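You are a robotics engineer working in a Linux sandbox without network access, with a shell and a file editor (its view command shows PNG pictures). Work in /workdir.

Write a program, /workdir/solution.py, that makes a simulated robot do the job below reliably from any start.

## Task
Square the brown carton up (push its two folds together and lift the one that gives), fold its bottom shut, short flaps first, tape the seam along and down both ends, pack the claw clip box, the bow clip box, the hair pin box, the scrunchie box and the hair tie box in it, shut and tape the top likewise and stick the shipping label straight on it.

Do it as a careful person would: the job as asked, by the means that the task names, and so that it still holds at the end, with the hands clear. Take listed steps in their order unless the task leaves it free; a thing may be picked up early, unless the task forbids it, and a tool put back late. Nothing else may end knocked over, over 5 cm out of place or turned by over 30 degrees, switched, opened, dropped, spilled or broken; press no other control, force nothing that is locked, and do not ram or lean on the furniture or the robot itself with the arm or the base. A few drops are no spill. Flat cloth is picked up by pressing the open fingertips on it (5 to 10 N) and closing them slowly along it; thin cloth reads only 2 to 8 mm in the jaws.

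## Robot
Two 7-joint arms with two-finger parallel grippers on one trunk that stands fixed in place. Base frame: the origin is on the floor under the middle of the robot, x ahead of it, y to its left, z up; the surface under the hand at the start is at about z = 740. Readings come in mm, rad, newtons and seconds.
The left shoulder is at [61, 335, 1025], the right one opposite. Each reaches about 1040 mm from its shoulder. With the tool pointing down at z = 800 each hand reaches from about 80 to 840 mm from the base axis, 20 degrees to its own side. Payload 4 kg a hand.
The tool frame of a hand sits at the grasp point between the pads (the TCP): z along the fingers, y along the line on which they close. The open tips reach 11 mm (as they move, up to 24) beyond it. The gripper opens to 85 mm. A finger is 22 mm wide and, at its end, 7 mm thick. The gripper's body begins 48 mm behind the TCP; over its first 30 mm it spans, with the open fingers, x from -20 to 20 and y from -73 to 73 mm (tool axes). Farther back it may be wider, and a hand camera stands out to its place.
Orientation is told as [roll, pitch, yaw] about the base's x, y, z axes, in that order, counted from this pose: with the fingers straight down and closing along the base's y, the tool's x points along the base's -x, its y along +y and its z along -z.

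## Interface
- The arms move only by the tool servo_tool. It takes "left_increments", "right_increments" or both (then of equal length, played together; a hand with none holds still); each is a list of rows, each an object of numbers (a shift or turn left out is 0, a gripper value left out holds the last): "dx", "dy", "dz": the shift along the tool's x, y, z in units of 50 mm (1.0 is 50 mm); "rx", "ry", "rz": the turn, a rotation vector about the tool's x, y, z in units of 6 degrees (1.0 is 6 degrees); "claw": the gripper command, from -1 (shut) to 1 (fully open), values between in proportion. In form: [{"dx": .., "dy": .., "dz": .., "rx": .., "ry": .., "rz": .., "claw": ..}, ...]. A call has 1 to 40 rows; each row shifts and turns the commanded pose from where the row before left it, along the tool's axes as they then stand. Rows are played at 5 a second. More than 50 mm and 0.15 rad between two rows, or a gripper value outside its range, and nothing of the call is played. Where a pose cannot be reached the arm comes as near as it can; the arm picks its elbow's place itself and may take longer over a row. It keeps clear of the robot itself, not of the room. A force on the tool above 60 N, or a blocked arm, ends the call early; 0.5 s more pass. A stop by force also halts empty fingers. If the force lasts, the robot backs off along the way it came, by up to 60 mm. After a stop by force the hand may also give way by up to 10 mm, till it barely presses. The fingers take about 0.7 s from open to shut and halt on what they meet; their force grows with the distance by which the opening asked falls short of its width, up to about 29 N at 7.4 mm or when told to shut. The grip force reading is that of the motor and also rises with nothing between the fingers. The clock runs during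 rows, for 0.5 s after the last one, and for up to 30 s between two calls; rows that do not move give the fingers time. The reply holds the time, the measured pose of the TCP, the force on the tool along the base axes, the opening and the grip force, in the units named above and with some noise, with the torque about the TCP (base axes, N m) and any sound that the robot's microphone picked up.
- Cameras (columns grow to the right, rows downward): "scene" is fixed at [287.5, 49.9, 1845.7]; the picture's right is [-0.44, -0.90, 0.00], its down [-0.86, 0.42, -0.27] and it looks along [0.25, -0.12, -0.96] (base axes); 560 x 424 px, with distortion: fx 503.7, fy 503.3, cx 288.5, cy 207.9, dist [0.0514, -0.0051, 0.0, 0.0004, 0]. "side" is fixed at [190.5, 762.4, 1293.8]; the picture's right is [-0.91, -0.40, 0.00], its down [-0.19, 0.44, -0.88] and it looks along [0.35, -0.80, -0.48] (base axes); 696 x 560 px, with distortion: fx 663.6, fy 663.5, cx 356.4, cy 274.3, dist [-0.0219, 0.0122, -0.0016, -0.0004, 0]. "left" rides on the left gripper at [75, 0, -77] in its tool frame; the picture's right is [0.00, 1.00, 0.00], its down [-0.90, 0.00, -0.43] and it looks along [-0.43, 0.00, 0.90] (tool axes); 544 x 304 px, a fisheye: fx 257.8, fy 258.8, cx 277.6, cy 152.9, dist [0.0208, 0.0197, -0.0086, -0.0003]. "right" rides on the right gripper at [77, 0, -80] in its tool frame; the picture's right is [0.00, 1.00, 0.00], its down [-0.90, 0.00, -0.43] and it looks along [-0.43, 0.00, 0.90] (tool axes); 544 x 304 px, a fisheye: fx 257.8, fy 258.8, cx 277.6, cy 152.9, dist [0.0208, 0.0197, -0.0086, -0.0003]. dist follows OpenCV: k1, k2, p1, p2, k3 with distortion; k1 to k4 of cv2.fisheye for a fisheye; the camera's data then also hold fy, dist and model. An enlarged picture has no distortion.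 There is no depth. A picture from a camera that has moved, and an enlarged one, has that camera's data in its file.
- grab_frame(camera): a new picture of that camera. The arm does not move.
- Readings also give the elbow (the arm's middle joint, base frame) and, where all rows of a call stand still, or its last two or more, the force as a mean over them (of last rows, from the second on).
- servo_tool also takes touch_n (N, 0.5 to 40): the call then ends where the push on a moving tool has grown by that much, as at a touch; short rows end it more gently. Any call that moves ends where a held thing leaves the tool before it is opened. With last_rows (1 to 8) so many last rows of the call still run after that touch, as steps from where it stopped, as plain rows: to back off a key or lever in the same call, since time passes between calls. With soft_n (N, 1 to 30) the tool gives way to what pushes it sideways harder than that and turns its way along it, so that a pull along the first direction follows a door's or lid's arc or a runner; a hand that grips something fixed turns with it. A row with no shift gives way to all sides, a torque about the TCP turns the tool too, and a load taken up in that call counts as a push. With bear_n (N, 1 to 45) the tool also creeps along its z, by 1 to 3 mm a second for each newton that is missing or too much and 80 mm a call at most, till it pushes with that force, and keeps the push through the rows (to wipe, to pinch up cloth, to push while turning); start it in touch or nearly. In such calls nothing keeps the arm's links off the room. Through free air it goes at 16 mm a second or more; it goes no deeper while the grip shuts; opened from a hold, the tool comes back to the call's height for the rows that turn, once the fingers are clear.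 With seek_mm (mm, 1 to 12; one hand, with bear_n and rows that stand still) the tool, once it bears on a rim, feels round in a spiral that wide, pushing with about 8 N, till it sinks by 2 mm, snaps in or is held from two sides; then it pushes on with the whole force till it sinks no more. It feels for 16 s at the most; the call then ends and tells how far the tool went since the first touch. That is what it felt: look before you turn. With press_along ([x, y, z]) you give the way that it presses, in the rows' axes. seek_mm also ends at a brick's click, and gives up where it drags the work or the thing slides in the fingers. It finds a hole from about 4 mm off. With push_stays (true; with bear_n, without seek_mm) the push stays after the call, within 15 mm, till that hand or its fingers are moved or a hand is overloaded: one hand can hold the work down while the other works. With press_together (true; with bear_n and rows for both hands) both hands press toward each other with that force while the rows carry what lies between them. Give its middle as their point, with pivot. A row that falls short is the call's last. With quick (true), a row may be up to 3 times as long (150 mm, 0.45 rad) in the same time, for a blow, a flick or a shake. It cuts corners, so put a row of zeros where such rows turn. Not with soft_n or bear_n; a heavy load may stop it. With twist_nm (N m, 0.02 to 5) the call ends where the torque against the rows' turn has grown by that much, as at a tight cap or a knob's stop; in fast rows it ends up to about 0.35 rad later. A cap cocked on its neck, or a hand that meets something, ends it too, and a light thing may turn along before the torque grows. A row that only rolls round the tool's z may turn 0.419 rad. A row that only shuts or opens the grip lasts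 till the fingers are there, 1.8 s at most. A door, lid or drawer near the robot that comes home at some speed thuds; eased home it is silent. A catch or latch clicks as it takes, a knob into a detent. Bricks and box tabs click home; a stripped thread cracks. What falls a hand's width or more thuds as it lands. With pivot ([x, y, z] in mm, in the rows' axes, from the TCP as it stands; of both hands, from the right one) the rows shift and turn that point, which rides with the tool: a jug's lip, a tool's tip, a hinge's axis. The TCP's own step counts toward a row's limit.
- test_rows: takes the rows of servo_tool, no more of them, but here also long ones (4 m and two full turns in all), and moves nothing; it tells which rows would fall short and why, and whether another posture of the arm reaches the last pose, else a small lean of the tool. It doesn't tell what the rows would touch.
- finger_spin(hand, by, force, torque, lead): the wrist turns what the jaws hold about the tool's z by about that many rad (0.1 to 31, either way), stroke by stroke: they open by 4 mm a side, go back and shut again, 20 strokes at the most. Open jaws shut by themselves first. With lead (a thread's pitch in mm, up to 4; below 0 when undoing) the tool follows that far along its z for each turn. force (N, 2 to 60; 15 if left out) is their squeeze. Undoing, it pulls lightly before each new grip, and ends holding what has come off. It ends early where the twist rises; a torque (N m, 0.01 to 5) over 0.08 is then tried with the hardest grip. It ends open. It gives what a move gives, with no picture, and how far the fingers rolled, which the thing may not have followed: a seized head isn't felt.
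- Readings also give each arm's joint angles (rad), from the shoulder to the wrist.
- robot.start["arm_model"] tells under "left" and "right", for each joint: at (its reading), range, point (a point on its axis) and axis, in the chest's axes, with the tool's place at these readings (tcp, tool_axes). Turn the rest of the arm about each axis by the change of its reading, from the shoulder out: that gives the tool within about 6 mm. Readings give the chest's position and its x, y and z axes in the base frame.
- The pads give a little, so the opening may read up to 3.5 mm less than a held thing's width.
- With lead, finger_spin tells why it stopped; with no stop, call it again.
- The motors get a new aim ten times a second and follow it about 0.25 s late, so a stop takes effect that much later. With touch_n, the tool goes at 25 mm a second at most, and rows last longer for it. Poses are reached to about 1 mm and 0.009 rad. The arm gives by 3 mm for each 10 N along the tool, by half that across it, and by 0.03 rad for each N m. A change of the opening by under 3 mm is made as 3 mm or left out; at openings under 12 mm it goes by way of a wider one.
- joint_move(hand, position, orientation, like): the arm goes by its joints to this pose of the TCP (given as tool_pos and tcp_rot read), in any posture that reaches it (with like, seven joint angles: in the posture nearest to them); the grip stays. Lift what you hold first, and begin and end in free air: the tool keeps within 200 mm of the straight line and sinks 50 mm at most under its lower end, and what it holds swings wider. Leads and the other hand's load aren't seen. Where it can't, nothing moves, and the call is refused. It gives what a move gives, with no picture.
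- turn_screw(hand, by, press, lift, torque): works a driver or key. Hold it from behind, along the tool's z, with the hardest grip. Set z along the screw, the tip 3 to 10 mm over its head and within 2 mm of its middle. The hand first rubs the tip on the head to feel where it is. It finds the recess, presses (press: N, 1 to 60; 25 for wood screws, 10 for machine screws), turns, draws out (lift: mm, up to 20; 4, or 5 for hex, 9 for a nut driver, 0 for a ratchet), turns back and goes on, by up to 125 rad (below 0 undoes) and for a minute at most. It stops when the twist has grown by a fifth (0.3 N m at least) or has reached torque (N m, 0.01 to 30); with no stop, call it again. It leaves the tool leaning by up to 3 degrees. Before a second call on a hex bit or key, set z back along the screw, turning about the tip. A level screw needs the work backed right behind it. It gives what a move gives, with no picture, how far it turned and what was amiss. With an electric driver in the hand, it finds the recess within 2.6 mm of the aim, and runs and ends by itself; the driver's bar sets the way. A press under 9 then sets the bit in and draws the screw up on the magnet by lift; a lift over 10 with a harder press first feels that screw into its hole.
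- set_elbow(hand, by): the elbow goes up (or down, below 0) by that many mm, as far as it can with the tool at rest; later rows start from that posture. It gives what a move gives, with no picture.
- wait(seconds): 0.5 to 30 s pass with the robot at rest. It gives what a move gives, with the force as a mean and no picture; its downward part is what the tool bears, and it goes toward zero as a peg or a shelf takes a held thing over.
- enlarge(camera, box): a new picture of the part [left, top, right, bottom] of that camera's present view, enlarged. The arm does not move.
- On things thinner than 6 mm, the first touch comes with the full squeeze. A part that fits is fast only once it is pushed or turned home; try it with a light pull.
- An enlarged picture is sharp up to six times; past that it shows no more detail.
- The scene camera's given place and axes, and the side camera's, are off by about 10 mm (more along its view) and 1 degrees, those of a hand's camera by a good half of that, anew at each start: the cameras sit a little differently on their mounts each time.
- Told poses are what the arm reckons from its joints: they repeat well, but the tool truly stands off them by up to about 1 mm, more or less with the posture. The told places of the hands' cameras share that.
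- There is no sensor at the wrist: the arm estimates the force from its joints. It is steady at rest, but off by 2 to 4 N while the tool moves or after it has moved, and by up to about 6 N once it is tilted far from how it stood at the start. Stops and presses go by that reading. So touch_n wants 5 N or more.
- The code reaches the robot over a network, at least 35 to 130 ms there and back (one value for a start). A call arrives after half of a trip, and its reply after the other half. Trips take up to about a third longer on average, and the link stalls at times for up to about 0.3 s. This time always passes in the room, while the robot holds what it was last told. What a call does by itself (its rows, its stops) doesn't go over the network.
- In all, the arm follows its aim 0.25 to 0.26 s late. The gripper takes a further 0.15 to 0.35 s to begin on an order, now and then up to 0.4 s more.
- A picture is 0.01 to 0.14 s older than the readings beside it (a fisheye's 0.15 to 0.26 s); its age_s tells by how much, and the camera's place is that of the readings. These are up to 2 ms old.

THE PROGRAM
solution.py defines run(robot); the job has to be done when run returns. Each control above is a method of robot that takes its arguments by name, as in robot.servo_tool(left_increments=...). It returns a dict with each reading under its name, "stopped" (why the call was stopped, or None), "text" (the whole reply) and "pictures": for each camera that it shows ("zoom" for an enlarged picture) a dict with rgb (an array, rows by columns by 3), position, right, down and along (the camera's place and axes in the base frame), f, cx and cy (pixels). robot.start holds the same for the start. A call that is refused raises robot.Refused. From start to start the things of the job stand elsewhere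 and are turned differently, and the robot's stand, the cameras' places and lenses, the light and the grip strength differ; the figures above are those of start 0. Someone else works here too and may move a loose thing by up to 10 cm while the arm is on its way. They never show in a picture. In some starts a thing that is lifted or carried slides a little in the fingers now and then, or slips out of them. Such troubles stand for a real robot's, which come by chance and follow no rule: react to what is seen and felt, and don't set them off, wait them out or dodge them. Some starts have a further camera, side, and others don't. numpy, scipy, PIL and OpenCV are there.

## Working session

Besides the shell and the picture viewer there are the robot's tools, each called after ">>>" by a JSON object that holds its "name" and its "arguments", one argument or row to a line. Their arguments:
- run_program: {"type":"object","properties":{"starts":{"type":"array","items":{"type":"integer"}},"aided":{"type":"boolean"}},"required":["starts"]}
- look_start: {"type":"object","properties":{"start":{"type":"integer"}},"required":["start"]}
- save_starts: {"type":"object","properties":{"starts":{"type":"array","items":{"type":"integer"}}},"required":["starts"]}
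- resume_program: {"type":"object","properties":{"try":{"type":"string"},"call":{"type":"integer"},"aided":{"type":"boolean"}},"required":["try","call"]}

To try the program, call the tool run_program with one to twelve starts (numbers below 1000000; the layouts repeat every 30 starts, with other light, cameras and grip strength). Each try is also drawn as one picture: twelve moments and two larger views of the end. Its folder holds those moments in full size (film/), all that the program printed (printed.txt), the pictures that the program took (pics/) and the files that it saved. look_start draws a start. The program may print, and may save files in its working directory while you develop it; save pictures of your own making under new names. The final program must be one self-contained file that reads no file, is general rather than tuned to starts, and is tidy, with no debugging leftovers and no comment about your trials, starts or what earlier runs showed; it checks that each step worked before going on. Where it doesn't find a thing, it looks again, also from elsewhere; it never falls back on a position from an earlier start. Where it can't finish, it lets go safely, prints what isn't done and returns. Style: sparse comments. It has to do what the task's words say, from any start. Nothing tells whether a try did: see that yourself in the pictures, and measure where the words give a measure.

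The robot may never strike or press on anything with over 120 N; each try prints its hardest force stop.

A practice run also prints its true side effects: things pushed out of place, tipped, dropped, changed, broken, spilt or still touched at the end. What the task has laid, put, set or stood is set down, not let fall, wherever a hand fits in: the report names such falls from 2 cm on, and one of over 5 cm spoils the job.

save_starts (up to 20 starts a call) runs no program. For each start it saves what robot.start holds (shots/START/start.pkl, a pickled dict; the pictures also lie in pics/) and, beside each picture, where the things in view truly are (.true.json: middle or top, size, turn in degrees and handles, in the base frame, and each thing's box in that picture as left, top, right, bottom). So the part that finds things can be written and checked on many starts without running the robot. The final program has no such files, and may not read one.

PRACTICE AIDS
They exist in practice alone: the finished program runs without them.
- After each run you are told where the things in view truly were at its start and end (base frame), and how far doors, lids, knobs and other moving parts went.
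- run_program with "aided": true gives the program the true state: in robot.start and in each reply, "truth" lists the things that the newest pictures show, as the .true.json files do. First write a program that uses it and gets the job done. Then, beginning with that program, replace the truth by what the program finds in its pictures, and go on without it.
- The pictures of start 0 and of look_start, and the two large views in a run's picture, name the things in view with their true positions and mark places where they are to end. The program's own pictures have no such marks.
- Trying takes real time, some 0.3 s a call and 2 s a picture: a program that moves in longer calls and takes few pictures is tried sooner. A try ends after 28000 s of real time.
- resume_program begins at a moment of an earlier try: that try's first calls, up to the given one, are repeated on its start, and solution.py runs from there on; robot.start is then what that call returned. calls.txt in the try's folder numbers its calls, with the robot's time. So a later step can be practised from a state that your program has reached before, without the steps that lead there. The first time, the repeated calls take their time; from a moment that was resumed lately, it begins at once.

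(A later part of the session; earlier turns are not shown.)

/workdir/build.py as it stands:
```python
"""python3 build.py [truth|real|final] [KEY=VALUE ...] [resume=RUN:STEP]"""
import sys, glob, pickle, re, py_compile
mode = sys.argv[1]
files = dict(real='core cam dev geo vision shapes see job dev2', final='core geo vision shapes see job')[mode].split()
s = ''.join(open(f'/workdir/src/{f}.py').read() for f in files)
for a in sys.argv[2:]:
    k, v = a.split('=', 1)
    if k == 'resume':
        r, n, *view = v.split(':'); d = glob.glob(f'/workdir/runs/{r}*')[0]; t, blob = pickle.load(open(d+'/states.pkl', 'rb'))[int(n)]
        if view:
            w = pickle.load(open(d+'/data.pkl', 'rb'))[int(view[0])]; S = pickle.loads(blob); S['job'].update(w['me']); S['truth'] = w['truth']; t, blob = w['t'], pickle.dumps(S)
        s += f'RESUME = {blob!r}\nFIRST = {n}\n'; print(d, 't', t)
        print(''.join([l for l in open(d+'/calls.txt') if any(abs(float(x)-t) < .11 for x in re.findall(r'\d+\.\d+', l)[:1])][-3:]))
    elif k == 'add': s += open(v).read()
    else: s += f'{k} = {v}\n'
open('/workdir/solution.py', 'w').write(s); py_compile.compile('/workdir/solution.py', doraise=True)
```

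View /workdir/tmp/m.png

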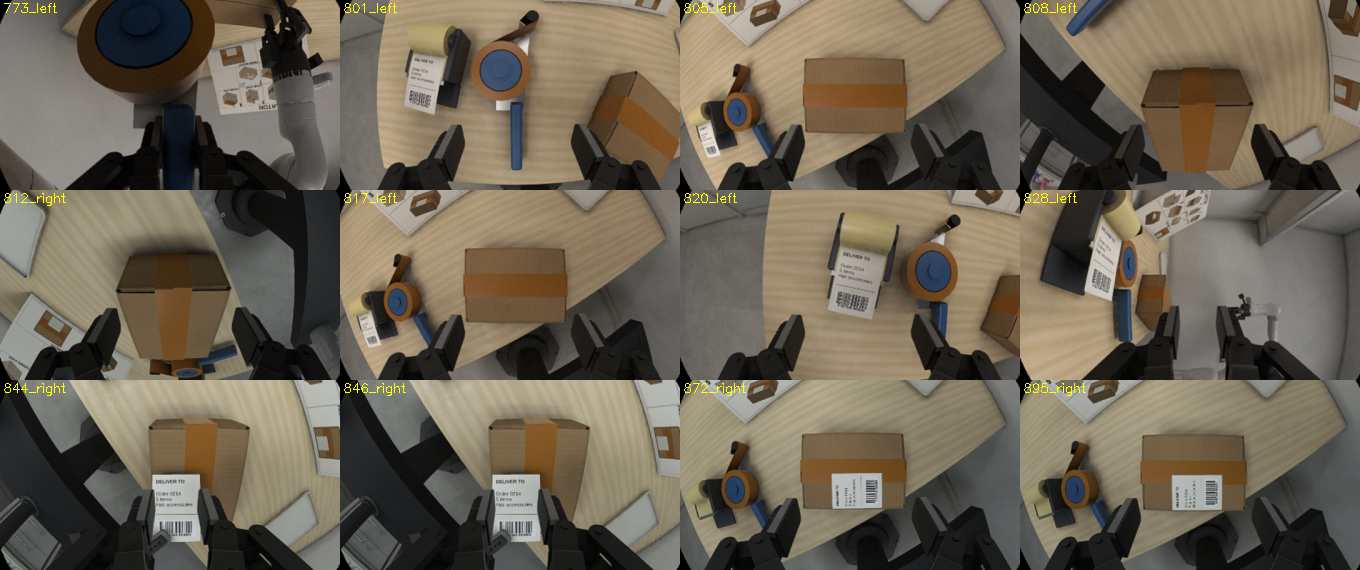

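```bash
cd /workdir && python3 build.py final && awk 'length>130' solution.py | wc -l && cmp solution.py /tmp/final_e.py && rm -rf /tmp/src_ctx18b && cp -r src /tmp/src_ctx18b && diff /tmp/final_d.py solution.py
```

```text
0
698a699,705
> def along_table(gun, home, side, about):
>     """Slides a gun that lies out of the working grip's reach home by its handle."""
>     place, R = gun_grip(-20*side, 205)
>     pick, rest = (holding(*where, (place, R @ turn(Z, about))) for where in (gun, home))
>     return [shift(pick, 110*Z), pick], [pick], [rest, shift(rest, 110*Z)]
> 
> 
1670,1672c1677,1680
<         on_edge = gun[1][2, 2] > -.7
<         righting = off_its_edge if on_edge else off_its_back
<         ways = [righting(gun, self.gun_home, side, about) for about in (0, 180) for side in (1, -1)]
---
>         home, facing = self.gun_home or shift(gun, 45*X), gun[1][2, 2]
>         on_edge = abs(facing) <= .7
>         righting = off_its_edge if on_edge else off_its_back if facing < 0 else along_table
>         ways = [righting(gun, home, side, about) for about in (0, 180) for side in (1, -1)]
1680c1688
<         self.note_gun(*self.gun_home)
---
>         self.note_gun(*home)
1687,1693d1694
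<         for _ in range(3):
<             gun = self.see_gun()
<             if gun[1][2, 2] > .7:
<                 break
<             self.right_gun(gun)
<         else:
<             raise Failed('the gun does not lie right side up')
1698a1700,1702
>         def picking():
>             return max(self.ease('left', route(s), ('gun',)) for s in (16, 4))
> 
1701,1702c1705
<             picking = max(self.ease('left', route(s), ('gun',)) for s in (16, 4))
<             return min(picking, self.ease('left', self.tape_route(SAGGED), ('carton', 'gun')))
---
>             return min(picking(), self.ease('left', self.tape_route(SAGGED), ('carton', 'gun')))
1703a1707,1713
>         for _ in range(4):
>             gun = self.see_gun()
>             if gun[1][2, 2] > .7 and picking() > -10:
>                 break
>             self.right_gun(gun)
>         else:
>             raise Failed('the gun does not lie ready to hand')
```

>>> {"name": "run_program", "arguments": {
  "starts": [540,543,544,546,547,551,552,554,557,559,561,566]
}}

```text
start 540: the program ran to its end; ended at 1650 s after 815 calls; force stops 0; side effects: none; picture: runs/114_start540/film.png
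truly, at the start (base frame, mm): brown carton middle [535.0, -16.0, 742.0], turned -103.0 degrees; claw clip box middle [573.0, -518.0, 761.0], turned 158.0 degrees; brown carton inside top [496.0, -7.0, 818.0], turned -103.0 degrees; bow clip box middle [484.0, -477.0, 757.0], turned 153.0 degrees; hair pin box middle [604.0, -458.0, 754.0], turned 154.0 degrees; scrunchie box middle [520.0, -380.0, 761.0], turned 160.0 degrees; hair tie box middle [628.0, -398.0, 758.0], turned 157.0 degrees; shipping label middle [596.0, 381.0, 815.0], turned -107.0 degrees; brown carton left bottom flap middle [464.0, 32.0, 748.0], turned to 0.0 degrees (shut 90.0, open 0.0); brown carton front bottom flap middle [453.0, 4.0, 742.0], turned to 0.0 degrees (shut 90.0, open 0.0); brown carton left wall middle [542.0, 14.0, 748.0], turned to 2.0 degrees (shut 90.0, open 0.0); white order tray middle [556.0, -439.0, 747.0], turned 156.0 degrees; blue tape gun middle [596.0, 210.0, 769.0], turned -3.0 degrees; brown carton left top flap middle [619.0, -5.0, 748.0], turned to 0.0 degrees (shut 90.0, open 0.0); brown carton front top flap middle [616.0, -35.0, 742.0], turned to 0.0 degrees (shut 90.0, open 0.0); brown carton right bottom flap middle [416.0, -173.0, 744.0], turned to -0.0 degrees (shut 90.0, open 0.0)
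truly, at the end (base frame, mm): brown carton middle [552.0, -125.0, 787.0], turned -128.0 degrees; claw clip box middle [510.0, -98.0, 761.0], turned -38.0 degrees; brown carton inside top [492.0, -78.0, 748.0], turned -128.0 degrees; bow clip box middle [515.0, -100.0, 790.0], turned -39.0 degrees; hair pin box middle [459.0, -56.0, 757.0], turned 51.0 degrees; scrunchie box middle [455.0, -52.0, 784.0], turned 141.0 degrees; hair tie box middle [495.0, -84.0, 817.0], turned -39.0 degrees; shipping label middle [459.0, -61.0, 835.0], turned -37.0 degrees; brown carton right top flap middle [446.0, -133.0, 827.0], turned to 92.6 degrees (shut 90.0, open 0.0); white order tray middle [558.0, -435.0, 747.0], turned 156.0 degrees; label feeder middle [629.0, 371.0, 793.0], turned -107.0 degrees; brown carton right wall middle [424.0, -164.0, 787.0], turned to 87.5 degrees (shut 90.0, open 0.0); blue tape gun middle [592.0, 211.0, 769.0], turned -2.0 degrees; brown carton front top flap middle [522.0, -102.0, 833.0], turned to 90.1 degrees (shut 90.0, open 0.0); brown carton back top flap middle [458.0, -58.0, 833.0], turned to 90.1 degrees (shut 90.0, open 0.0)
truly, parts that move: brown carton left bottom flap turns from 90 (shut) to 0 (open) degrees: 0 at the start, 0 to 148.3 on the way, 89.7 at the end; brown carton front bottom flap turns from 90 (shut) to 0 (open) degrees: 0 at the start, 0 to 90.3 on the way, 90 at the end; brown carton left wall turns from 90 (shut) to 0 (open) degrees: 2 at the start, 2 to 91.4 on the way, 87.5 at the end; brown carton left top flap turns from 90 (shut) to 0 (open) degrees: 0 at the start, 0 to 151 on the way, 91.4 at the end; brown carton front top flap turns from 90 (shut) to 0 (open) degrees: 0 at the start, -61.3 to 90.2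 on the way, 90.1 at the end; brown carton right bottom flap turns from 90 (shut) to 0 (open) degrees: -0 at the start, -0 to 156.2 on the way, 89.7 at the end; brown carton back wall turns from 90 (shut) to 0 (open) degrees: 178 at the start, 47.4 to 178 on the way, 92.5 at the end; brown carton back bottom flap turns from 90 (shut) to 0 (open) degrees: 0 at the start, 0 to 90.4 on the way, 90 at the end

start 543: the program ran to its end; ended at 2015 s after 1059 calls; force stops 0; side effects: ct label is still touched; picture: runs/114_start543/film.png
truly, at the start (base frame, mm): brown carton middle [474.0, -54.0, 742.0], turned -96.0 degrees; claw clip box middle [339.0, -457.0, 761.0], turned 77.0 degrees; brown carton inside top [435.0, -50.0, 818.0], turned -96.0 degrees; bow clip box middle [367.0, -363.0, 757.0], turned 72.0 degrees; hair pin box middle [404.0, -479.0, 754.0], turned 73.0 degrees; scrunchie box middle [469.0, -384.0, 761.0], turned 79.0 degrees; hair tie box middle [466.0, -494.0, 758.0], turned 76.0 degrees; shipping label middle [509.0, 334.0, 815.0], turned -81.0 degrees; white order tray middle [416.0, -428.0, 747.0], turned 75.0 degrees; brown carton left top flap middle [557.0, -32.0, 748.0], turned to 0.0 degrees (shut 90.0, open 0.0); brown carton left wall middle [477.0, -24.0, 748.0], turned to 2.0 degrees (shut 90.0, open 0.0); brown carton front top flap middle [558.0, -62.0, 742.0], turned to 0.0 degrees (shut 90.0, open 0.0); carton leaflet middle [757.0, -123.0, 873.0], turned -87.0 degrees; blue tape gun middle [484.0, 188.0, 769.0], turned 1.0 degrees; brown carton left bottom flap middle [398.0, -16.0, 748.0], turned to 0.0 degrees (shut 90.0, open 0.0); brown carton front bottom flap middle [391.0, -46.0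, 742.0], turned to 0.0 degrees (shut 90.0, open 0.0)
truly, at the end (base frame, mm): brown carton middle [542.0, -138.0, 788.0], turned -110.0 degrees; claw clip box middle [495.0, -121.0, 761.0], turned 160.0 degrees; brown carton inside top [470.0, -112.0, 748.0], turned -110.0 degrees; bow clip box middle [495.0, -121.0, 790.0], turned 160.0 degrees; hair pin box middle [432.0, -99.0, 757.0], turned -110.0 degrees; scrunchie box middle [428.0, -98.0, 784.0], turned -20.0 degrees; hair tie box middle [474.0, -113.0, 817.0], turned 160.0 degrees; shipping label middle [420.0, 371.0, 1059.0], turned 90.0 degrees; label feeder middle [543.0, 339.0, 793.0], turned -81.0 degrees; brown carton right top flap middle [446.0, -177.0, 828.0], turned to 91.6 degrees (shut 90.0, open 0.0); white order tray middle [415.0, -430.0, 747.0], turned 75.0 degrees; brown carton right wall middle [433.0, -213.0, 787.0], turned to 89.7 degrees (shut 90.0, open 0.0); blue tape gun middle [486.0, 186.0, 769.0], turned 1.0 degrees; brown carton front top flap middle [506.0, -125.0, 833.0], turned to 90.2 degrees (shut 90.0, open 0.0); brown carton back top flap middle [433.0, -99.0, 833.0], turned to 90.1 degrees (shut 90.0, open 0.0); brown carton right bottom flap middle [446.0, -177.0, 746.0], turned to 89.7 degrees (shut 90.0, open 0.0)
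truly, parts that move: brown carton left top flap turns from 90 (shut) to 0 (open) degrees: 0 at the start, 0 to 152.1 on the way, 92.1 at the end; brown carton left wall turns from 90 (shut) to 0 (open) degrees: 2 at the start, 2 to 92.3 on the way, 89.7 at the end; brown carton front top flap turns from 90 (shut) to 0 (open) degrees: 0 at the start, -61 to 90.3 on the way, 90.2 at the end; brown carton left bottom flap turns from 90 (shut) to 0 (open) degrees: 0 at the start, 0 to 164.2 on the way, 89.7 at the end; brown carton front bottom flap turns from 90 (shut) to 0 (open) degrees: 0 at the start, 0 to 90.2 on the way, 89.9 at the end; brown carton right wall turns from 90 (shut) to 0 (open) degrees: 2 at the start, 2 to 131.8 on the way, 89.7 at the end; brown carton back wall turns from 90 (shut) to 0 (open) degrees: 178 at the start, 48.2 to 178 on the way, 90.3 at the end; brown carton right bottom flap turns from 90 (shut) to 0 (open) degrees: -0 at the start, -0 to 138.2 on the way, 89.7 at the end
stick_label: the label is not in the hand
stick_label: the label is not plainly seen
stick_label: the label is not plainly seen
stick_label: the label is not plainly seen
stick_label: the label is not plainly seen
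stick_label: the label is not plainly seen
stick_label: the label is not plainly seen
stick_label: the label is not plainly seen
stick_label: the label is not plainly seen
Not done: stick the label on, clear the hands

start 544: the program ran to its end; ended at 1668 s after 818 calls; force stops 0; side effects: none; picture: runs/114_start544/film.png
truly, at the start (base frame, mm): brown carton middle [532.0, 1.0, 742.0], turned -103.0 degrees; claw clip box middle [652.0, -397.0, 761.0], turned -5.0 degrees; brown carton inside top [493.0, 9.0, 818.0], turned -103.0 degrees; bow clip box middle [749.0, -411.0, 757.0], turned -10.0 degrees; hair pin box middle [639.0, -463.0, 754.0], turned -9.0 degrees; scrunchie box middle [742.0, -515.0, 761.0], turned -3.0 degrees; hair tie box middle [633.0, -527.0, 758.0], turned -6.0 degrees; shipping label middle [601.0, 380.0, 815.0], turned -110.0 degrees; blue tape gun middle [533.0, 207.0, 769.0], turned 0.0 degrees; brown carton left wall middle [538.0, 30.0, 748.0], turned to 2.0 degrees (shut 90.0, open 0.0); brown carton left bottom flap middle [460.0, 48.0, 748.0], turned to 0.0 degrees (shut 90.0, open 0.0); brown carton left top flap middle [616.0, 13.0, 748.0], turned to 0.0 degrees (shut 90.0, open 0.0); brown carton front bottom flap middle [450.0, 19.0, 742.0], turned to 0.0 degrees (shut 90.0, open 0.0); brown carton front top flap middle [613.0, -17.0, 742.0], turned to 0.0 degrees (shut 90.0, open 0.0); label feeder middle [632.0, 368.0, 793.0], turned -110.0 degrees; brown carton back wall middle [499.0, -145.0, 751.0], turned to 178.0 degrees (shut 90.0, open 0.0)
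truly, at the end (base frame, mm): brown carton middle [559.0, -156.0, 788.0], turned -120.0 degrees; claw clip box middle [517.0, -136.0, 761.0], turned 150.0 degrees; brown carton inside top [492.0, -118.0, 748.0], turned -120.0 degrees; bow clip box middle [520.0, -137.0, 790.0], turned 151.0 degrees; hair pin box middle [458.0, -103.0, 757.0], turned -120.0 degrees; scrunchie box middle [450.0, -100.0, 784.0], turned 60.0 degrees; hair tie box middle [496.0, -124.0, 817.0], turned 150.0 degrees; shipping label middle [456.0, -107.0, 835.0], turned -28.0 degrees; brown carton right top flap middle [455.0, -179.0, 828.0], turned to 91.8 degrees (shut 90.0, open 0.0); brown carton right wall middle [437.0, -213.0, 787.0], turned to 87.6 degrees (shut 90.0, open 0.0); blue tape gun middle [530.0, 209.0, 769.0], turned 1.0 degrees; brown carton front top flap middle [526.0, -137.0, 833.0], turned to 90.1 degrees (shut 90.0, open 0.0); label feeder middle [632.0, 368.0, 793.0], turned -110.0 degrees; brown carton back top flap middle [456.0, -103.0, 833.0], turned to 90.2 degrees (shut 90.0, open 0.0)
truly, parts that move: brown carton left wall turns from 90 (shut) to 0 (open) degrees: 2 at the start, 2 to 91 on the way, 87.6 at the end; brown carton left bottom flap turns from 90 (shut) to 0 (open) degrees: 0 at the start, 0 to 146.2 on the way, 89.7 at the end; brown carton left top flap turns from 90 (shut) to 0 (open) degrees: 0 at the start, 0 to 151.2 on the way, 91.5 at the end; brown carton front bottom flap turns from 90 (shut) to 0 (open) degrees: 0 at the start, 0 to 90.3 on the way, 90 at the end; brown carton front top flap turns from 90 (shut) to 0 (open) degrees: 0 at the start, -57.6 to 90.3 on the way, 90.1 at the end; brown carton back wall turns from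 90 (shut) to 0 (open) degrees: 178 at the start, 48.1 to 178 on the way, 92.4 at the end; brown carton back bottom flap turns from 90 (shut) to 0 (open) degrees: 0 at the start, 0 to 90.3 on the way, 89.9 at the end; brown carton right bottom flap turns from 90 (shut) to 0 (open) degrees: -0 at the start, -0 to 158.7 on the way, 89.7 at the end

start 546: the program ran to its end; ended at 1644 s after 802 calls; force stops 0; side effects: none; picture: runs/114_start546/film.png
truly, at the start (base frame, mm): brown carton middle [460.0, 4.0, 742.0], turned -62.0 degrees; claw clip box middle [459.0, -417.0, 761.0], turned 47.0 degrees; brown carton inside top [425.0, -14.0, 818.0], turned -62.0 degrees; bow clip box middle [529.0, -349.0, 757.0], turned 42.0 degrees; hair pin box middle [504.0, -468.0, 754.0], turned 43.0 degrees; scrunchie box middle [607.0, -418.0, 761.0], turned 49.0 degrees; hair tie box middle [551.0, -512.0, 758.0], turned 46.0 degrees; shipping label middle [502.0, 393.0, 815.0], turned -65.0 degrees; white order tray middle [539.0, -430.0, 747.0], turned 45.0 degrees; brown carton left top flap middle [517.0, 68.0, 748.0], turned to 0.0 degrees (shut 90.0, open 0.0); brown carton front top flap middle [535.0, 43.0, 742.0], turned to 0.0 degrees (shut 90.0, open 0.0); carton leaflet middle [773.0, 50.0, 873.0], turned -86.0 degrees; brown carton left wall middle [446.0, 31.0, 748.0], turned to 2.0 degrees (shut 90.0, open 0.0); brown carton back top flap middle [604.0, -90.0, 751.0], turned to 0.0 degrees (shut 90.0, open 0.0); brown carton back wall middle [530.0, -129.0, 751.0], turned to 178.0 degrees (shut 90.0, open 0.0); brown carton left bottom flap middle [376.0, -6.0, 748.0], turned to 0.0 degrees (shut 90.0, open 0.0)
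truly, at the end (base frame, mm): brown carton middle [560.0, -87.0, 788.0], turned -129.0 degrees; claw clip box middle [523.0, -60.0, 761.0], turned 141.0 degrees; brown carton inside top [501.0, -39.0, 748.0], turned -129.0 degrees; bow clip box middle [526.0, -62.0, 790.0], turned 142.0 degrees; hair pin box middle [467.0, -16.0, 757.0], turned 52.0 degrees; scrunchie box middle [464.0, -13.0, 784.0], turned 51.0 degrees; hair tie box middle [505.0, -47.0, 817.0], turned 142.0 degrees; shipping label middle [469.0, -21.0, 835.0], turned -38.0 degrees; blue tape gun middle [433.0, 237.0, 769.0], turned 4.0 degrees; label feeder middle [533.0, 407.0, 793.0], turned -65.0 degrees; white order tray middle [539.0, -430.0, 747.0], turned 45.0 degrees; brown carton right top flap middle [455.0, -94.0, 828.0], turned to 92.3 degrees (shut 90.0, open 0.0); brown carton right wall middle [432.0, -124.0, 787.0], turned to 88.0 degrees (shut 90.0, open 0.0); brown carton left top flap middle [543.0, 12.0, 828.0], turned to 92.0 degrees (shut 90.0, open 0.0); brown carton back top flap middle [467.0, -19.0, 833.0], turned to 90.0 degrees (shut 90.0, open 0.0); brown carton front top flap middle [531.0, -63.0, 833.0], turned to 90.1 degrees (shut 90.0, open 0.0)
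truly, parts that move: brown carton left top flap turns from 90 (shut) to 0 (open) degrees: 0 at the start, 0 to 151.8 on the way, 92 at the end; brown carton front top flap turns from 90 (shut) to 0 (open) degrees: 0 at the start, -48.7 to 90.2 on the way, 90.1 at the end; brown carton left wall turns from 90 (shut) to 0 (open) degrees: 2 at the start, 2 to 90.6 on the way, 88 at the end; brown carton back top flap turns from 90 (shut) to 0 (open) degrees: 0 at the start, -60.8 to 90.1 on the way, 90 at the end; brown carton back wall turns from 90 (shut) to 0 (open) degrees: 178 at the start, 47.3 to 178 on the way, 92 at the end; brown carton left bottom flap turns from 90 (shut) to 0 (open) degrees: 0 at the start, 0 to 146.7 on the way, 89.7 at the end; brown carton front bottom flap turns from 90 (shut) to 0 (open) degrees: 0 at the start, 0 to 90.3 on the way, 90 at the end; brown carton back bottom flap turns from 90 (shut) to 0 (open) degrees: 0 at the start, 0 to 90.2 on the way, 90 at the end

start 547: the program ran to its end; ended at 1674 s after 817 calls; force stops 0; side effects: none; picture: runs/114_start547/film.png
truly, at the start (base frame, mm): brown carton middle [469.0, 49.0, 742.0], turned -96.0 degrees; claw clip box middle [562.0, -418.0, 761.0], turned -171.0 degrees; brown carton inside top [430.0, 54.0, 818.0], turned -96.0 degrees; bow clip box middle [464.0, -428.0, 757.0], turned -176.0 degrees; hair pin box middle [557.0, -350.0, 754.0], turned -175.0 degrees; scrunchie box middle [445.0, -326.0, 761.0], turned -169.0 degrees; hair tie box middle [547.0, -287.0, 758.0], turned -172.0 degrees; shipping label middle [531.0, 478.0, 815.0], turned -97.0 degrees; brown carton left wall middle [472.0, 79.0, 748.0], turned to 2.0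 degrees (shut 90.0, open 0.0); brown carton left bottom flap middle [393.0, 88.0, 748.0], turned to 0.0 degrees (shut 90.0, open 0.0); brown carton front bottom flap middle [386.0, 59.0, 742.0], turned to 0.0 degrees (shut 90.0, open 0.0); brown carton left top flap middle [552.0, 70.0, 748.0], turned to 0.0 degrees (shut 90.0, open 0.0); brown carton front top flap middle [552.0, 40.0, 742.0], turned to 0.0 degrees (shut 90.0, open 0.0); brown carton back wall middle [452.0, -100.0, 751.0], turned to 178.0 degrees (shut 90.0, open 0.0); white order tray middle [506.0, -359.0, 747.0], turned -173.0 degrees; brown carton back bottom flap middle [369.0, -90.0, 751.0], turned to 0.0 degrees (shut 90.0, open 0.0)
truly, at the end (base frame, mm): brown carton middle [550.0, -69.0, 788.0], turned -136.0 degrees; claw clip box middle [513.0, -39.0, 761.0], turned -46.0 degrees; brown carton inside top [497.0, -14.0, 748.0], turned -136.0 degrees; bow clip box middle [513.0, -38.0, 790.0], turned -46.0 degrees; hair pin box middle [466.0, 12.0, 757.0], turned -136.0 degrees; scrunchie box middle [465.0, 14.0, 784.0], turned -136.0 degrees; hair tie box middle [497.0, -22.0, 817.0], turned -46.0 degrees; shipping label middle [466.0, 7.0, 835.0], turned -46.0 degrees; blue tape gun middle [523.0, 296.0, 769.0], turned -5.0 degrees; white order tray middle [506.0, -359.0, 747.0], turned -173.0 degrees; brown carton right top flap middle [444.0, -63.0, 828.0], turned to 91.1 degrees (shut 90.0, open 0.0); label feeder middle [565.0, 474.0, 793.0], turned -97.0 degrees; brown carton right wall middle [418.0, -90.0, 787.0], turned to 87.6 degrees (shut 90.0, open 0.0); brown carton front top flap middle [524.0, -42.0, 833.0], turned to 89.9 degrees (shut 90.0, open 0.0); brown carton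 back top flap middle [466.0, 10.0, 833.0], turned to 90.1 degrees (shut 90.0, open 0.0); brown carton left top flap middle [545.0, 31.0, 828.0], turned to 91.8 degrees (shut 90.0, open 0.0)
truly, parts that move: brown carton left wall turns from 90 (shut) to 0 (open) degrees: 2 at the start, 2 to 90.4 on the way, 87.6 at the end; brown carton left bottom flap turns from 90 (shut) to 0 (open) degrees: 0 at the start, 0 to 150.7 on the way, 89.7 at the end; brown carton front bottom flap turns from 90 (shut) to 0 (open) degrees: 0 at the start, 0 to 90.3 on the way, 89.9 at the end; brown carton left top flap turns from 90 (shut) to 0 (open) degrees: 0 at the start, 0 to 151.6 on the way, 91.8 at the end; brown carton front top flap turns from 90 (shut) to 0 (open) degrees: 0 at the start, -53.4 to 89.9 on the way, 89.9 at the end; brown carton back wall turns from 90 (shut) to 0 (open) degrees: 178 at the start, 48.4 to 178 on the way, 92.4 at the end; brown carton back bottom flap turns from 90 (shut) to 0 (open) degrees: 0 at the start, 0 to 90.4 on the way, 89.9 at the end; brown carton back top flap turns from 90 (shut) to 0 (open) degrees: 0 at the start, -59.1 to 90.4 on the way, 90.1 at the end
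pack: the bow clip box is not where it was

start 551: the program ran to its end; ended at 1660 s after 817 calls; force stops 0; side effects: none; picture: runs/114_start551/film.png
truly, at the start (base frame, mm): brown carton middle [595.0, 143.0, 742.0], turned -88.0 degrees; claw clip box middle [673.0, -412.0, 761.0], turned 175.0 degrees; brown carton inside top [555.0, 141.0, 818.0], turned -88.0 degrees; bow clip box middle [576.0, -398.0, 757.0], turned 170.0 degrees; hair pin box middle [686.0, -345.0, 754.0], turned 171.0 degrees; scrunchie box middle [583.0, -294.0, 761.0], turned 177.0 degrees; hair tie box middle [691.0, -281.0, 758.0], turned 174.0 degrees; shipping label middle [651.0, 509.0, 815.0], turned -104.0 degrees; brown carton left bottom flap middle [514.0, 170.0, 748.0], turned to 0.0 degrees (shut 90.0, open 0.0); brown carton front bottom flap middle [511.0, 140.0, 742.0], turned to 0.0 degrees (shut 90.0, open 0.0); brown carton back bottom flap middle [515.0, -10.0, 751.0], turned to 0.0 degrees (shut 90.0, open 0.0); brown carton left wall middle [594.0, 173.0, 748.0], turned to 2.0 degrees (shut 90.0, open 0.0); white order tray middle [634.0, -341.0, 747.0], turned 173.0 degrees; brown carton right bottom flap middle [520.0, -40.0, 744.0], turned to -0.0 degrees (shut 90.0, open 0.0); brown carton back wall middle [599.0, -7.0, 751.0], turned to 178.0 degrees (shut 90.0, open 0.0); brown carton left top flap middle [674.0, 175.0, 748.0], turned to 0.0 degrees (shut 90.0, open 0.0)
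truly, at the end (base frame, mm): brown carton middle [580.0, -45.0, 788.0], turned -137.0 degrees; claw clip box middle [544.0, -14.0, 761.0], turned -46.0 degrees; brown carton inside top [527.0, 11.0, 748.0], turned -137.0 degrees; bow clip box middle [547.0, -17.0, 790.0], turned -46.0 degrees; hair pin box middle [496.0, 37.0, 757.0], turned -137.0 degrees; scrunchie box middle [492.0, 40.0, 784.0], turned -136.0 degrees; hair tie box middle [528.0, 2.0, 817.0], turned -46.0 degrees; shipping label middle [497.0, 32.0, 835.0], turned -46.0 degrees; blue tape gun middle [613.0, 333.0, 769.0], turned -1.0 degrees; brown carton right top flap middle [474.0, -38.0, 827.0], turned to 93.7 degrees (shut 90.0, open 0.0); brown carton back top flap middle [496.0, 34.0, 833.0], turned to 90.1 degrees (shut 90.0, open 0.0); brown carton right wall middle [447.0, -65.0, 787.0], turned to 87.5 degrees (shut 90.0, open 0.0); brown carton left top flap middle [576.0, 55.0, 829.0], turned to 90.8 degrees (shut 90.0, open 0.0); white order tray middle [635.0, -337.0, 747.0], turned 173.0 degrees; brown carton back wall middle [470.0, 62.0, 787.0], turned to 92.5 degrees (shut 90.0, open 0.0); brown carton front top flap middle [554.0, -17.0, 833.0], turned to 90.1 degrees (shut 90.0, open 0.0)
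truly, parts that move: brown carton left bottom flap turns from 90 (shut) to 0 (open) degrees: 0 at the start, 0 to 155.5 on the way, 89.7 at the end; brown carton front bottom flap turns from 90 (shut) to 0 (open) degrees: 0 at the start, 0 to 90.1 on the way, 90 at the end; brown carton back bottom flap turns from 90 (shut) to 0 (open) degrees: 0 at the start, 0 to 90.3 on the way, 90 at the end; brown carton left wall turns from 90 (shut) to 0 (open) degrees: 2 at the start, 2 to 90.7 on the way, 87.5 at the end; brown carton right bottom flap turns from 90 (shut) to 0 (open) degrees: -0 at the start, -0 to 146.9 on the way, 89.7 at the end; brown carton back wall turns from 90 (shut) to 0 (open) degrees: 178 at the start, 47.9 to 178 on the way, 92.5 at the end; brown carton left top flap turns from 90 (shut) to 0 (open) degrees: 0 at the start, 0 to 150.1 on the way, 90.8 at the end; brown carton front top flap turns from 90 (shut) to 0 (open) degrees: 0 at the start, -52.3 to 90.3 on the way, 90.1 at the end

start 552: the program ran to its end; ended at 1745 s after 844 calls; force stops 0; side effects: none; picture: runs/114_start552/film.png
truly, at the start (base frame, mm): brown carton middle [541.0, -48.0, 742.0], turned -82.0 degrees; claw clip box middle [607.0, -432.0, 761.0], turned -95.0 degrees; brown carton inside top [502.0, -54.0, 818.0], turned -82.0 degrees; bow clip box middle [593.0, -529.0, 757.0], turned -100.0 degrees; hair pin box middle [540.0, -420.0, 754.0], turned -99.0 degrees; scrunchie box middle [489.0, -523.0, 761.0], turned -93.0 degrees; hair tie box middle [477.0, -414.0, 758.0], turned -96.0 degrees; shipping label middle [614.0, 347.0, 815.0], turned -97.0 degrees; brown carton left bottom flap middle [457.0, -29.0, 748.0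], turned to 0.0 degrees (shut 90.0, open 0.0); brown carton front bottom flap middle [458.0, -60.0, 742.0], turned to 0.0 degrees (shut 90.0, open 0.0); brown carton left wall middle [537.0, -18.0, 748.0], turned to 2.0 degrees (shut 90.0, open 0.0); white order tray middle [536.0, -472.0, 747.0], turned -97.0 degrees; brown carton back bottom flap middle [479.0, -208.0, 751.0], turned to 0.0 degrees (shut 90.0, open 0.0); brown carton left top flap middle [616.0, -7.0, 748.0], turned to 0.0 degrees (shut 90.0, open 0.0); brown carton front top flap middle [624.0, -36.0, 742.0], turned to 0.0 degrees (shut 90.0, open 0.0); brown carton back wall middle [562.0, -196.0, 751.0], turned to 178.0 degrees (shut 90.0, open 0.0)
truly, at the end (base frame, mm): brown carton middle [547.0, -151.0, 787.0], turned -124.0 degrees; claw clip box middle [508.0, -125.0, 761.0], turned -34.0 degrees; brown carton inside top [483.0, -108.0, 748.0], turned -124.0 degrees; bow clip box middle [508.0, -125.0, 790.0], turned -34.0 degrees; hair pin box middle [454.0, -87.0, 757.0], turned 56.0 degrees; scrunchie box middle [447.0, -84.0, 784.0], turned -34.0 degrees; hair tie box middle [491.0, -113.0, 817.0], turned -34.0 degrees; shipping label middle [449.0, -93.0, 835.0], turned -33.0 degrees; brown carton right top flap middle [444.0, -165.0, 827.0], turned to 93.4 degrees (shut 90.0, open 0.0); brown carton right wall middle [423.0, -197.0, 787.0], turned to 89.5 degrees (shut 90.0, open 0.0); blue tape gun middle [537.0, 199.0, 769.0], turned 0.0 degrees; white order tray middle [536.0, -472.0, 747.0], turned -97.0 degrees; brown carton front top flap middle [515.0, -130.0, 833.0], turned to 89.8 degrees (shut 90.0, open 0.0); label feeder middle [648.0, 343.0, 793.0], turned -97.0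 degrees; brown carton back top flap middle [451.0, -87.0, 833.0], turned to 89.9 degrees (shut 90.0, open 0.0)
truly, parts that move: brown carton left bottom flap turns from 90 (shut) to 0 (open) degrees: 0 at the start, 0 to 151.1 on the way, 89.7 at the end; brown carton front bottom flap turns from 90 (shut) to 0 (open) degrees: 0 at the start, 0 to 90.4 on the way, 90 at the end; brown carton left wall turns from 90 (shut) to 0 (open) degrees: 2 at the start, 2 to 90.6 on the way, 89.5 at the end; brown carton back bottom flap turns from 90 (shut) to 0 (open) degrees: 0 at the start, 0 to 90.4 on the way, 90 at the end; brown carton left top flap turns from 90 (shut) to 0 (open) degrees: 0 at the start, 0 to 151.1 on the way, 91.5 at the end; brown carton front top flap turns from 90 (shut) to 0 (open) degrees: 0 at the start, -61.7 to 89.8 on the way, 89.8 at the end; brown carton back wall turns from 90 (shut) to 0 (open) degrees: 178 at the start, 47.1 to 178 on the way, 90.5 at the end; brown carton back top flap turns from 90 (shut) to 0 (open) degrees: 0 at the start, -48.6 to 90 on the way, 89.9 at the end
tape_seam: stopped (left hand): the held thing left the tool; the commanded pose is now the measured one
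tape_seam: the hand met something on its way to the gun

start 554: the program ran to its end; ended at 1683 s after 836 calls; force stops 0; side effects: none; picture: runs/114_start554/film.png
truly, at the start (base frame, mm): brown carton middle [505.0, 66.0, 742.0], turned -123.0 degrees; claw clip box middle [682.0, -422.0, 761.0], turned -130.0 degrees; brown carton inside top [472.0, 88.0, 818.0], turned -123.0 degrees; bow clip box middle [615.0, -493.0, 757.0], turned -135.0 degrees; hair pin box middle [634.0, -373.0, 754.0], turned -134.0 degrees; scrunchie box middle [534.0, -428.0, 761.0], turned -128.0 degrees; hair tie box middle [586.0, -332.0, 758.0], turned -131.0 degrees; shipping label middle [534.0, 466.0, 815.0], turned -80.0 degrees; brown carton left wall middle [522.0, 91.0, 748.0], turned to 2.0 degrees (shut 90.0, open 0.0); brown carton left bottom flap middle [455.0, 135.0, 748.0], turned to 0.0 degrees (shut 90.0, open 0.0); brown carton front bottom flap middle [435.0, 112.0, 742.0], turned to 0.0 degrees (shut 90.0, open 0.0); brown carton left top flap middle [589.0, 48.0, 748.0], turned to 0.0 degrees (shut 90.0, open 0.0); blue tape gun middle [532.0, 293.0, 769.0], turned -3.0 degrees; brown carton front top flap middle [576.0, 20.0, 742.0], turned to 0.0 degrees (shut 90.0, open 0.0); brown carton right top flap middle [474.0, -129.0, 744.0], turned to -0.0 degrees (shut 90.0, open 0.0); brown carton back top flap middle [494.0, -105.0, 751.0], turned to 0.0 degrees (shut 90.0, open 0.0)
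truly, at the end (base frame, mm): brown carton middle [552.0, -76.0, 788.0], turned -136.0 degrees; brown carton inside top [499.0, -21.0, 748.0], turned -136.0 degrees; bow clip box middle [518.0, -45.0, 790.0], turned -47.0 degrees; scrunchie box middle [470.0, 10.0, 784.0], turned -46.0 degrees; hair tie box middle [503.0, -29.0, 817.0], turned -46.0 degrees; shipping label middle [469.0, 1.0, 835.0], turned -45.0 degrees; blue tape gun middle [526.0, 296.0, 769.0], turned -1.0 degrees; label feeder middle [568.0, 472.0, 793.0], turned -80.0 degrees; white order tray middle [601.0, -413.0, 747.0], turned -132.0 degrees; brown carton right top flap middle [447.0, -69.0, 827.0], turned to 92.6 degrees (shut 90.0, open 0.0); brown carton right wall middle [420.0, -96.0, 787.0], turned to 87.7 degrees (shut 90.0, open 0.0); brown carton back top flap middle [468.0, 3.0, 833.0], turned to 90.2 degrees (shut 90.0, open 0.0); brown carton left top flap middle [548.0, 24.0, 828.0], turned to 91.3 degrees (shut 90.0, open 0.0); brown carton back wall middle [442.0, 31.0, 787.0], turned to 92.3 degrees (shut 90.0, open 0.0); brown carton front top flap middle [526.0, -49.0, 833.0], turned to 90.1 degrees (shut 90.0, open 0.0)
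truly, parts that move: brown carton left wall turns from 90 (shut) to 0 (open) degrees: 2 at the start, 2 to 90.4 on the way, 87.7 at the end; brown carton left bottom flap turns from 90 (shut) to 0 (open) degrees: 0 at the start, 0 to 144.8 on the way, 89.7 at the end; brown carton front bottom flap turns from 90 (shut) to 0 (open) degrees: 0 at the start, 0 to 90.3 on the way, 89.9 at the end; brown carton left top flap turns from 90 (shut) to 0 (open) degrees: 0 at the start, 0 to 150.9 on the way, 91.3 at the end; brown carton front top flap turns from 90 (shut) to 0 (open) degrees: 0 at the start, -60.3 to 90.3 on the way, 90.1 at the end; brown carton right top flap turns from 90 (shut) to 0 (open) degrees: -0 at the start, -0 to 152.9 on the way, 92.6 at the end; brown carton back top flap turns from 90 (shut) to 0 (open) degrees: 0 at the start, -52.6 to 90.4 on the way, 90.2 at the end; brown carton back wall turns from 90 (shut) to 0 (open) degrees: 178 at the start, 47.4 to 178 on the way, 92.3 at the end

start 557: the program ran to its end; ended at 1658 s after 839 calls; force stops 0; side effects: none; picture: runs/114_start557/film.png
truly, at the start (base frame, mm): brown carton middle [470.0, 12.0, 742.0], turned -84.0 degrees; claw clip box middle [603.0, -484.0, 761.0], turned 164.0 degrees; brown carton inside top [430.0, 9.0, 818.0], turned -84.0 degrees; bow clip box middle [510.0, -451.0, 757.0], turned 159.0 degrees; hair pin box middle [628.0, -420.0, 754.0], turned 160.0 degrees; scrunchie box middle [537.0, -351.0, 761.0], turned 166.0 degrees; hair tie box middle [646.0, -359.0, 758.0], turned 163.0 degrees; shipping label middle [484.0, 403.0, 815.0], turned -94.0 degrees; brown carton left top flap middle [546.0, 50.0, 748.0],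 turned to 0.0 degrees (shut 90.0, open 0.0); blue tape gun middle [498.0, 236.0, 769.0], turned 4.0 degrees; brown carton left wall middle [467.0, 42.0, 748.0], turned to 2.0 degrees (shut 90.0, open 0.0); brown carton front top flap middle [553.0, 21.0, 742.0], turned to 0.0 degrees (shut 90.0, open 0.0); brown carton left bottom flap middle [387.0, 35.0, 748.0], turned to 0.0 degrees (shut 90.0, open 0.0); carton leaflet middle [773.0, 50.0, 873.0], turned -90.0 degrees; brown carton front bottom flap middle [386.0, 4.0, 742.0], turned to 0.0 degrees (shut 90.0, open 0.0); white order tray middle [578.0, -406.0, 747.0], turned 162.0 degrees
truly, at the end (base frame, mm): brown carton middle [552.0, -110.0, 787.0], turned -133.0 degrees; claw clip box middle [517.0, -81.0, 761.0], turned -43.0 degrees; brown carton inside top [495.0, -58.0, 748.0], turned -133.0 degrees; bow clip box middle [517.0, -82.0, 790.0], turned -43.0 degrees; hair pin box middle [466.0, -35.0, 757.0], turned 47.0 degrees; scrunchie box middle [462.0, -31.0, 784.0], turned 47.0 degrees; hair tie box middle [503.0, -69.0, 817.0], turned -43.0 degrees; shipping label middle [463.0, -40.0, 835.0], turned -42.0 degrees; label feeder middle [518.0, 401.0, 793.0], turned -94.0 degrees; blue tape gun middle [504.0, 234.0, 769.0], turned 5.0 degrees; white order tray middle [578.0, -406.0, 747.0], turned 162.0 degrees; brown carton right top flap middle [447.0, -109.0, 827.0], turned to 93.1 degrees (shut 90.0, open 0.0); brown carton right wall middle [421.0, -138.0, 787.0], turned to 88.3 degrees (shut 90.0, open 0.0); brown carton front top flap middle [524.0, -84.0, 833.0], turned to 90.0 degrees (shut 90.0, open 0.0)
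truly, parts that move: brown carton left top flap turns from 90 (shut) to 0 (open) degrees: 0 at the start, 0 to 149.1 on the way, 90.2 at the end; brown carton left wall turns from 90 (shut) to 0 (open) degrees: 2 at the start, 2 to 91 on the way, 88.3 at the end; brown carton front top flap turns from 90 (shut) to 0 (open) degrees: 0 at the start, -60.7 to 90.1 on the way, 90 at the end; brown carton left bottom flap turns from 90 (shut) to 0 (open) degrees: 0 at the start, 0 to 148.6 on the way, 89.7 at the end; brown carton front bottom flap turns from 90 (shut) to 0 (open) degrees: 0 at the start, 0 to 90.4 on the way, 90 at the end; brown carton back top flap turns from 90 (shut) to 0 (open) degrees: 0 at the start, -47.9 to 90.1 on the way, 90 at the end; brown carton right bottom flap turns from 90 (shut) to 0 (open) degrees: -0 at the start, -0 to 153.6 on the way, 89.7 at the end; brown carton back bottom flap turns from 90 (shut) to 0 (open) degrees: 0 at the start, 0 to 90.3 on the way, 90 at the end
pack: the bow clip box is not where it was

start 559: the program ran to its end; ended at 1722 s after 870 calls; force stops 0; side effects: none; picture: runs/114_start559/film.png
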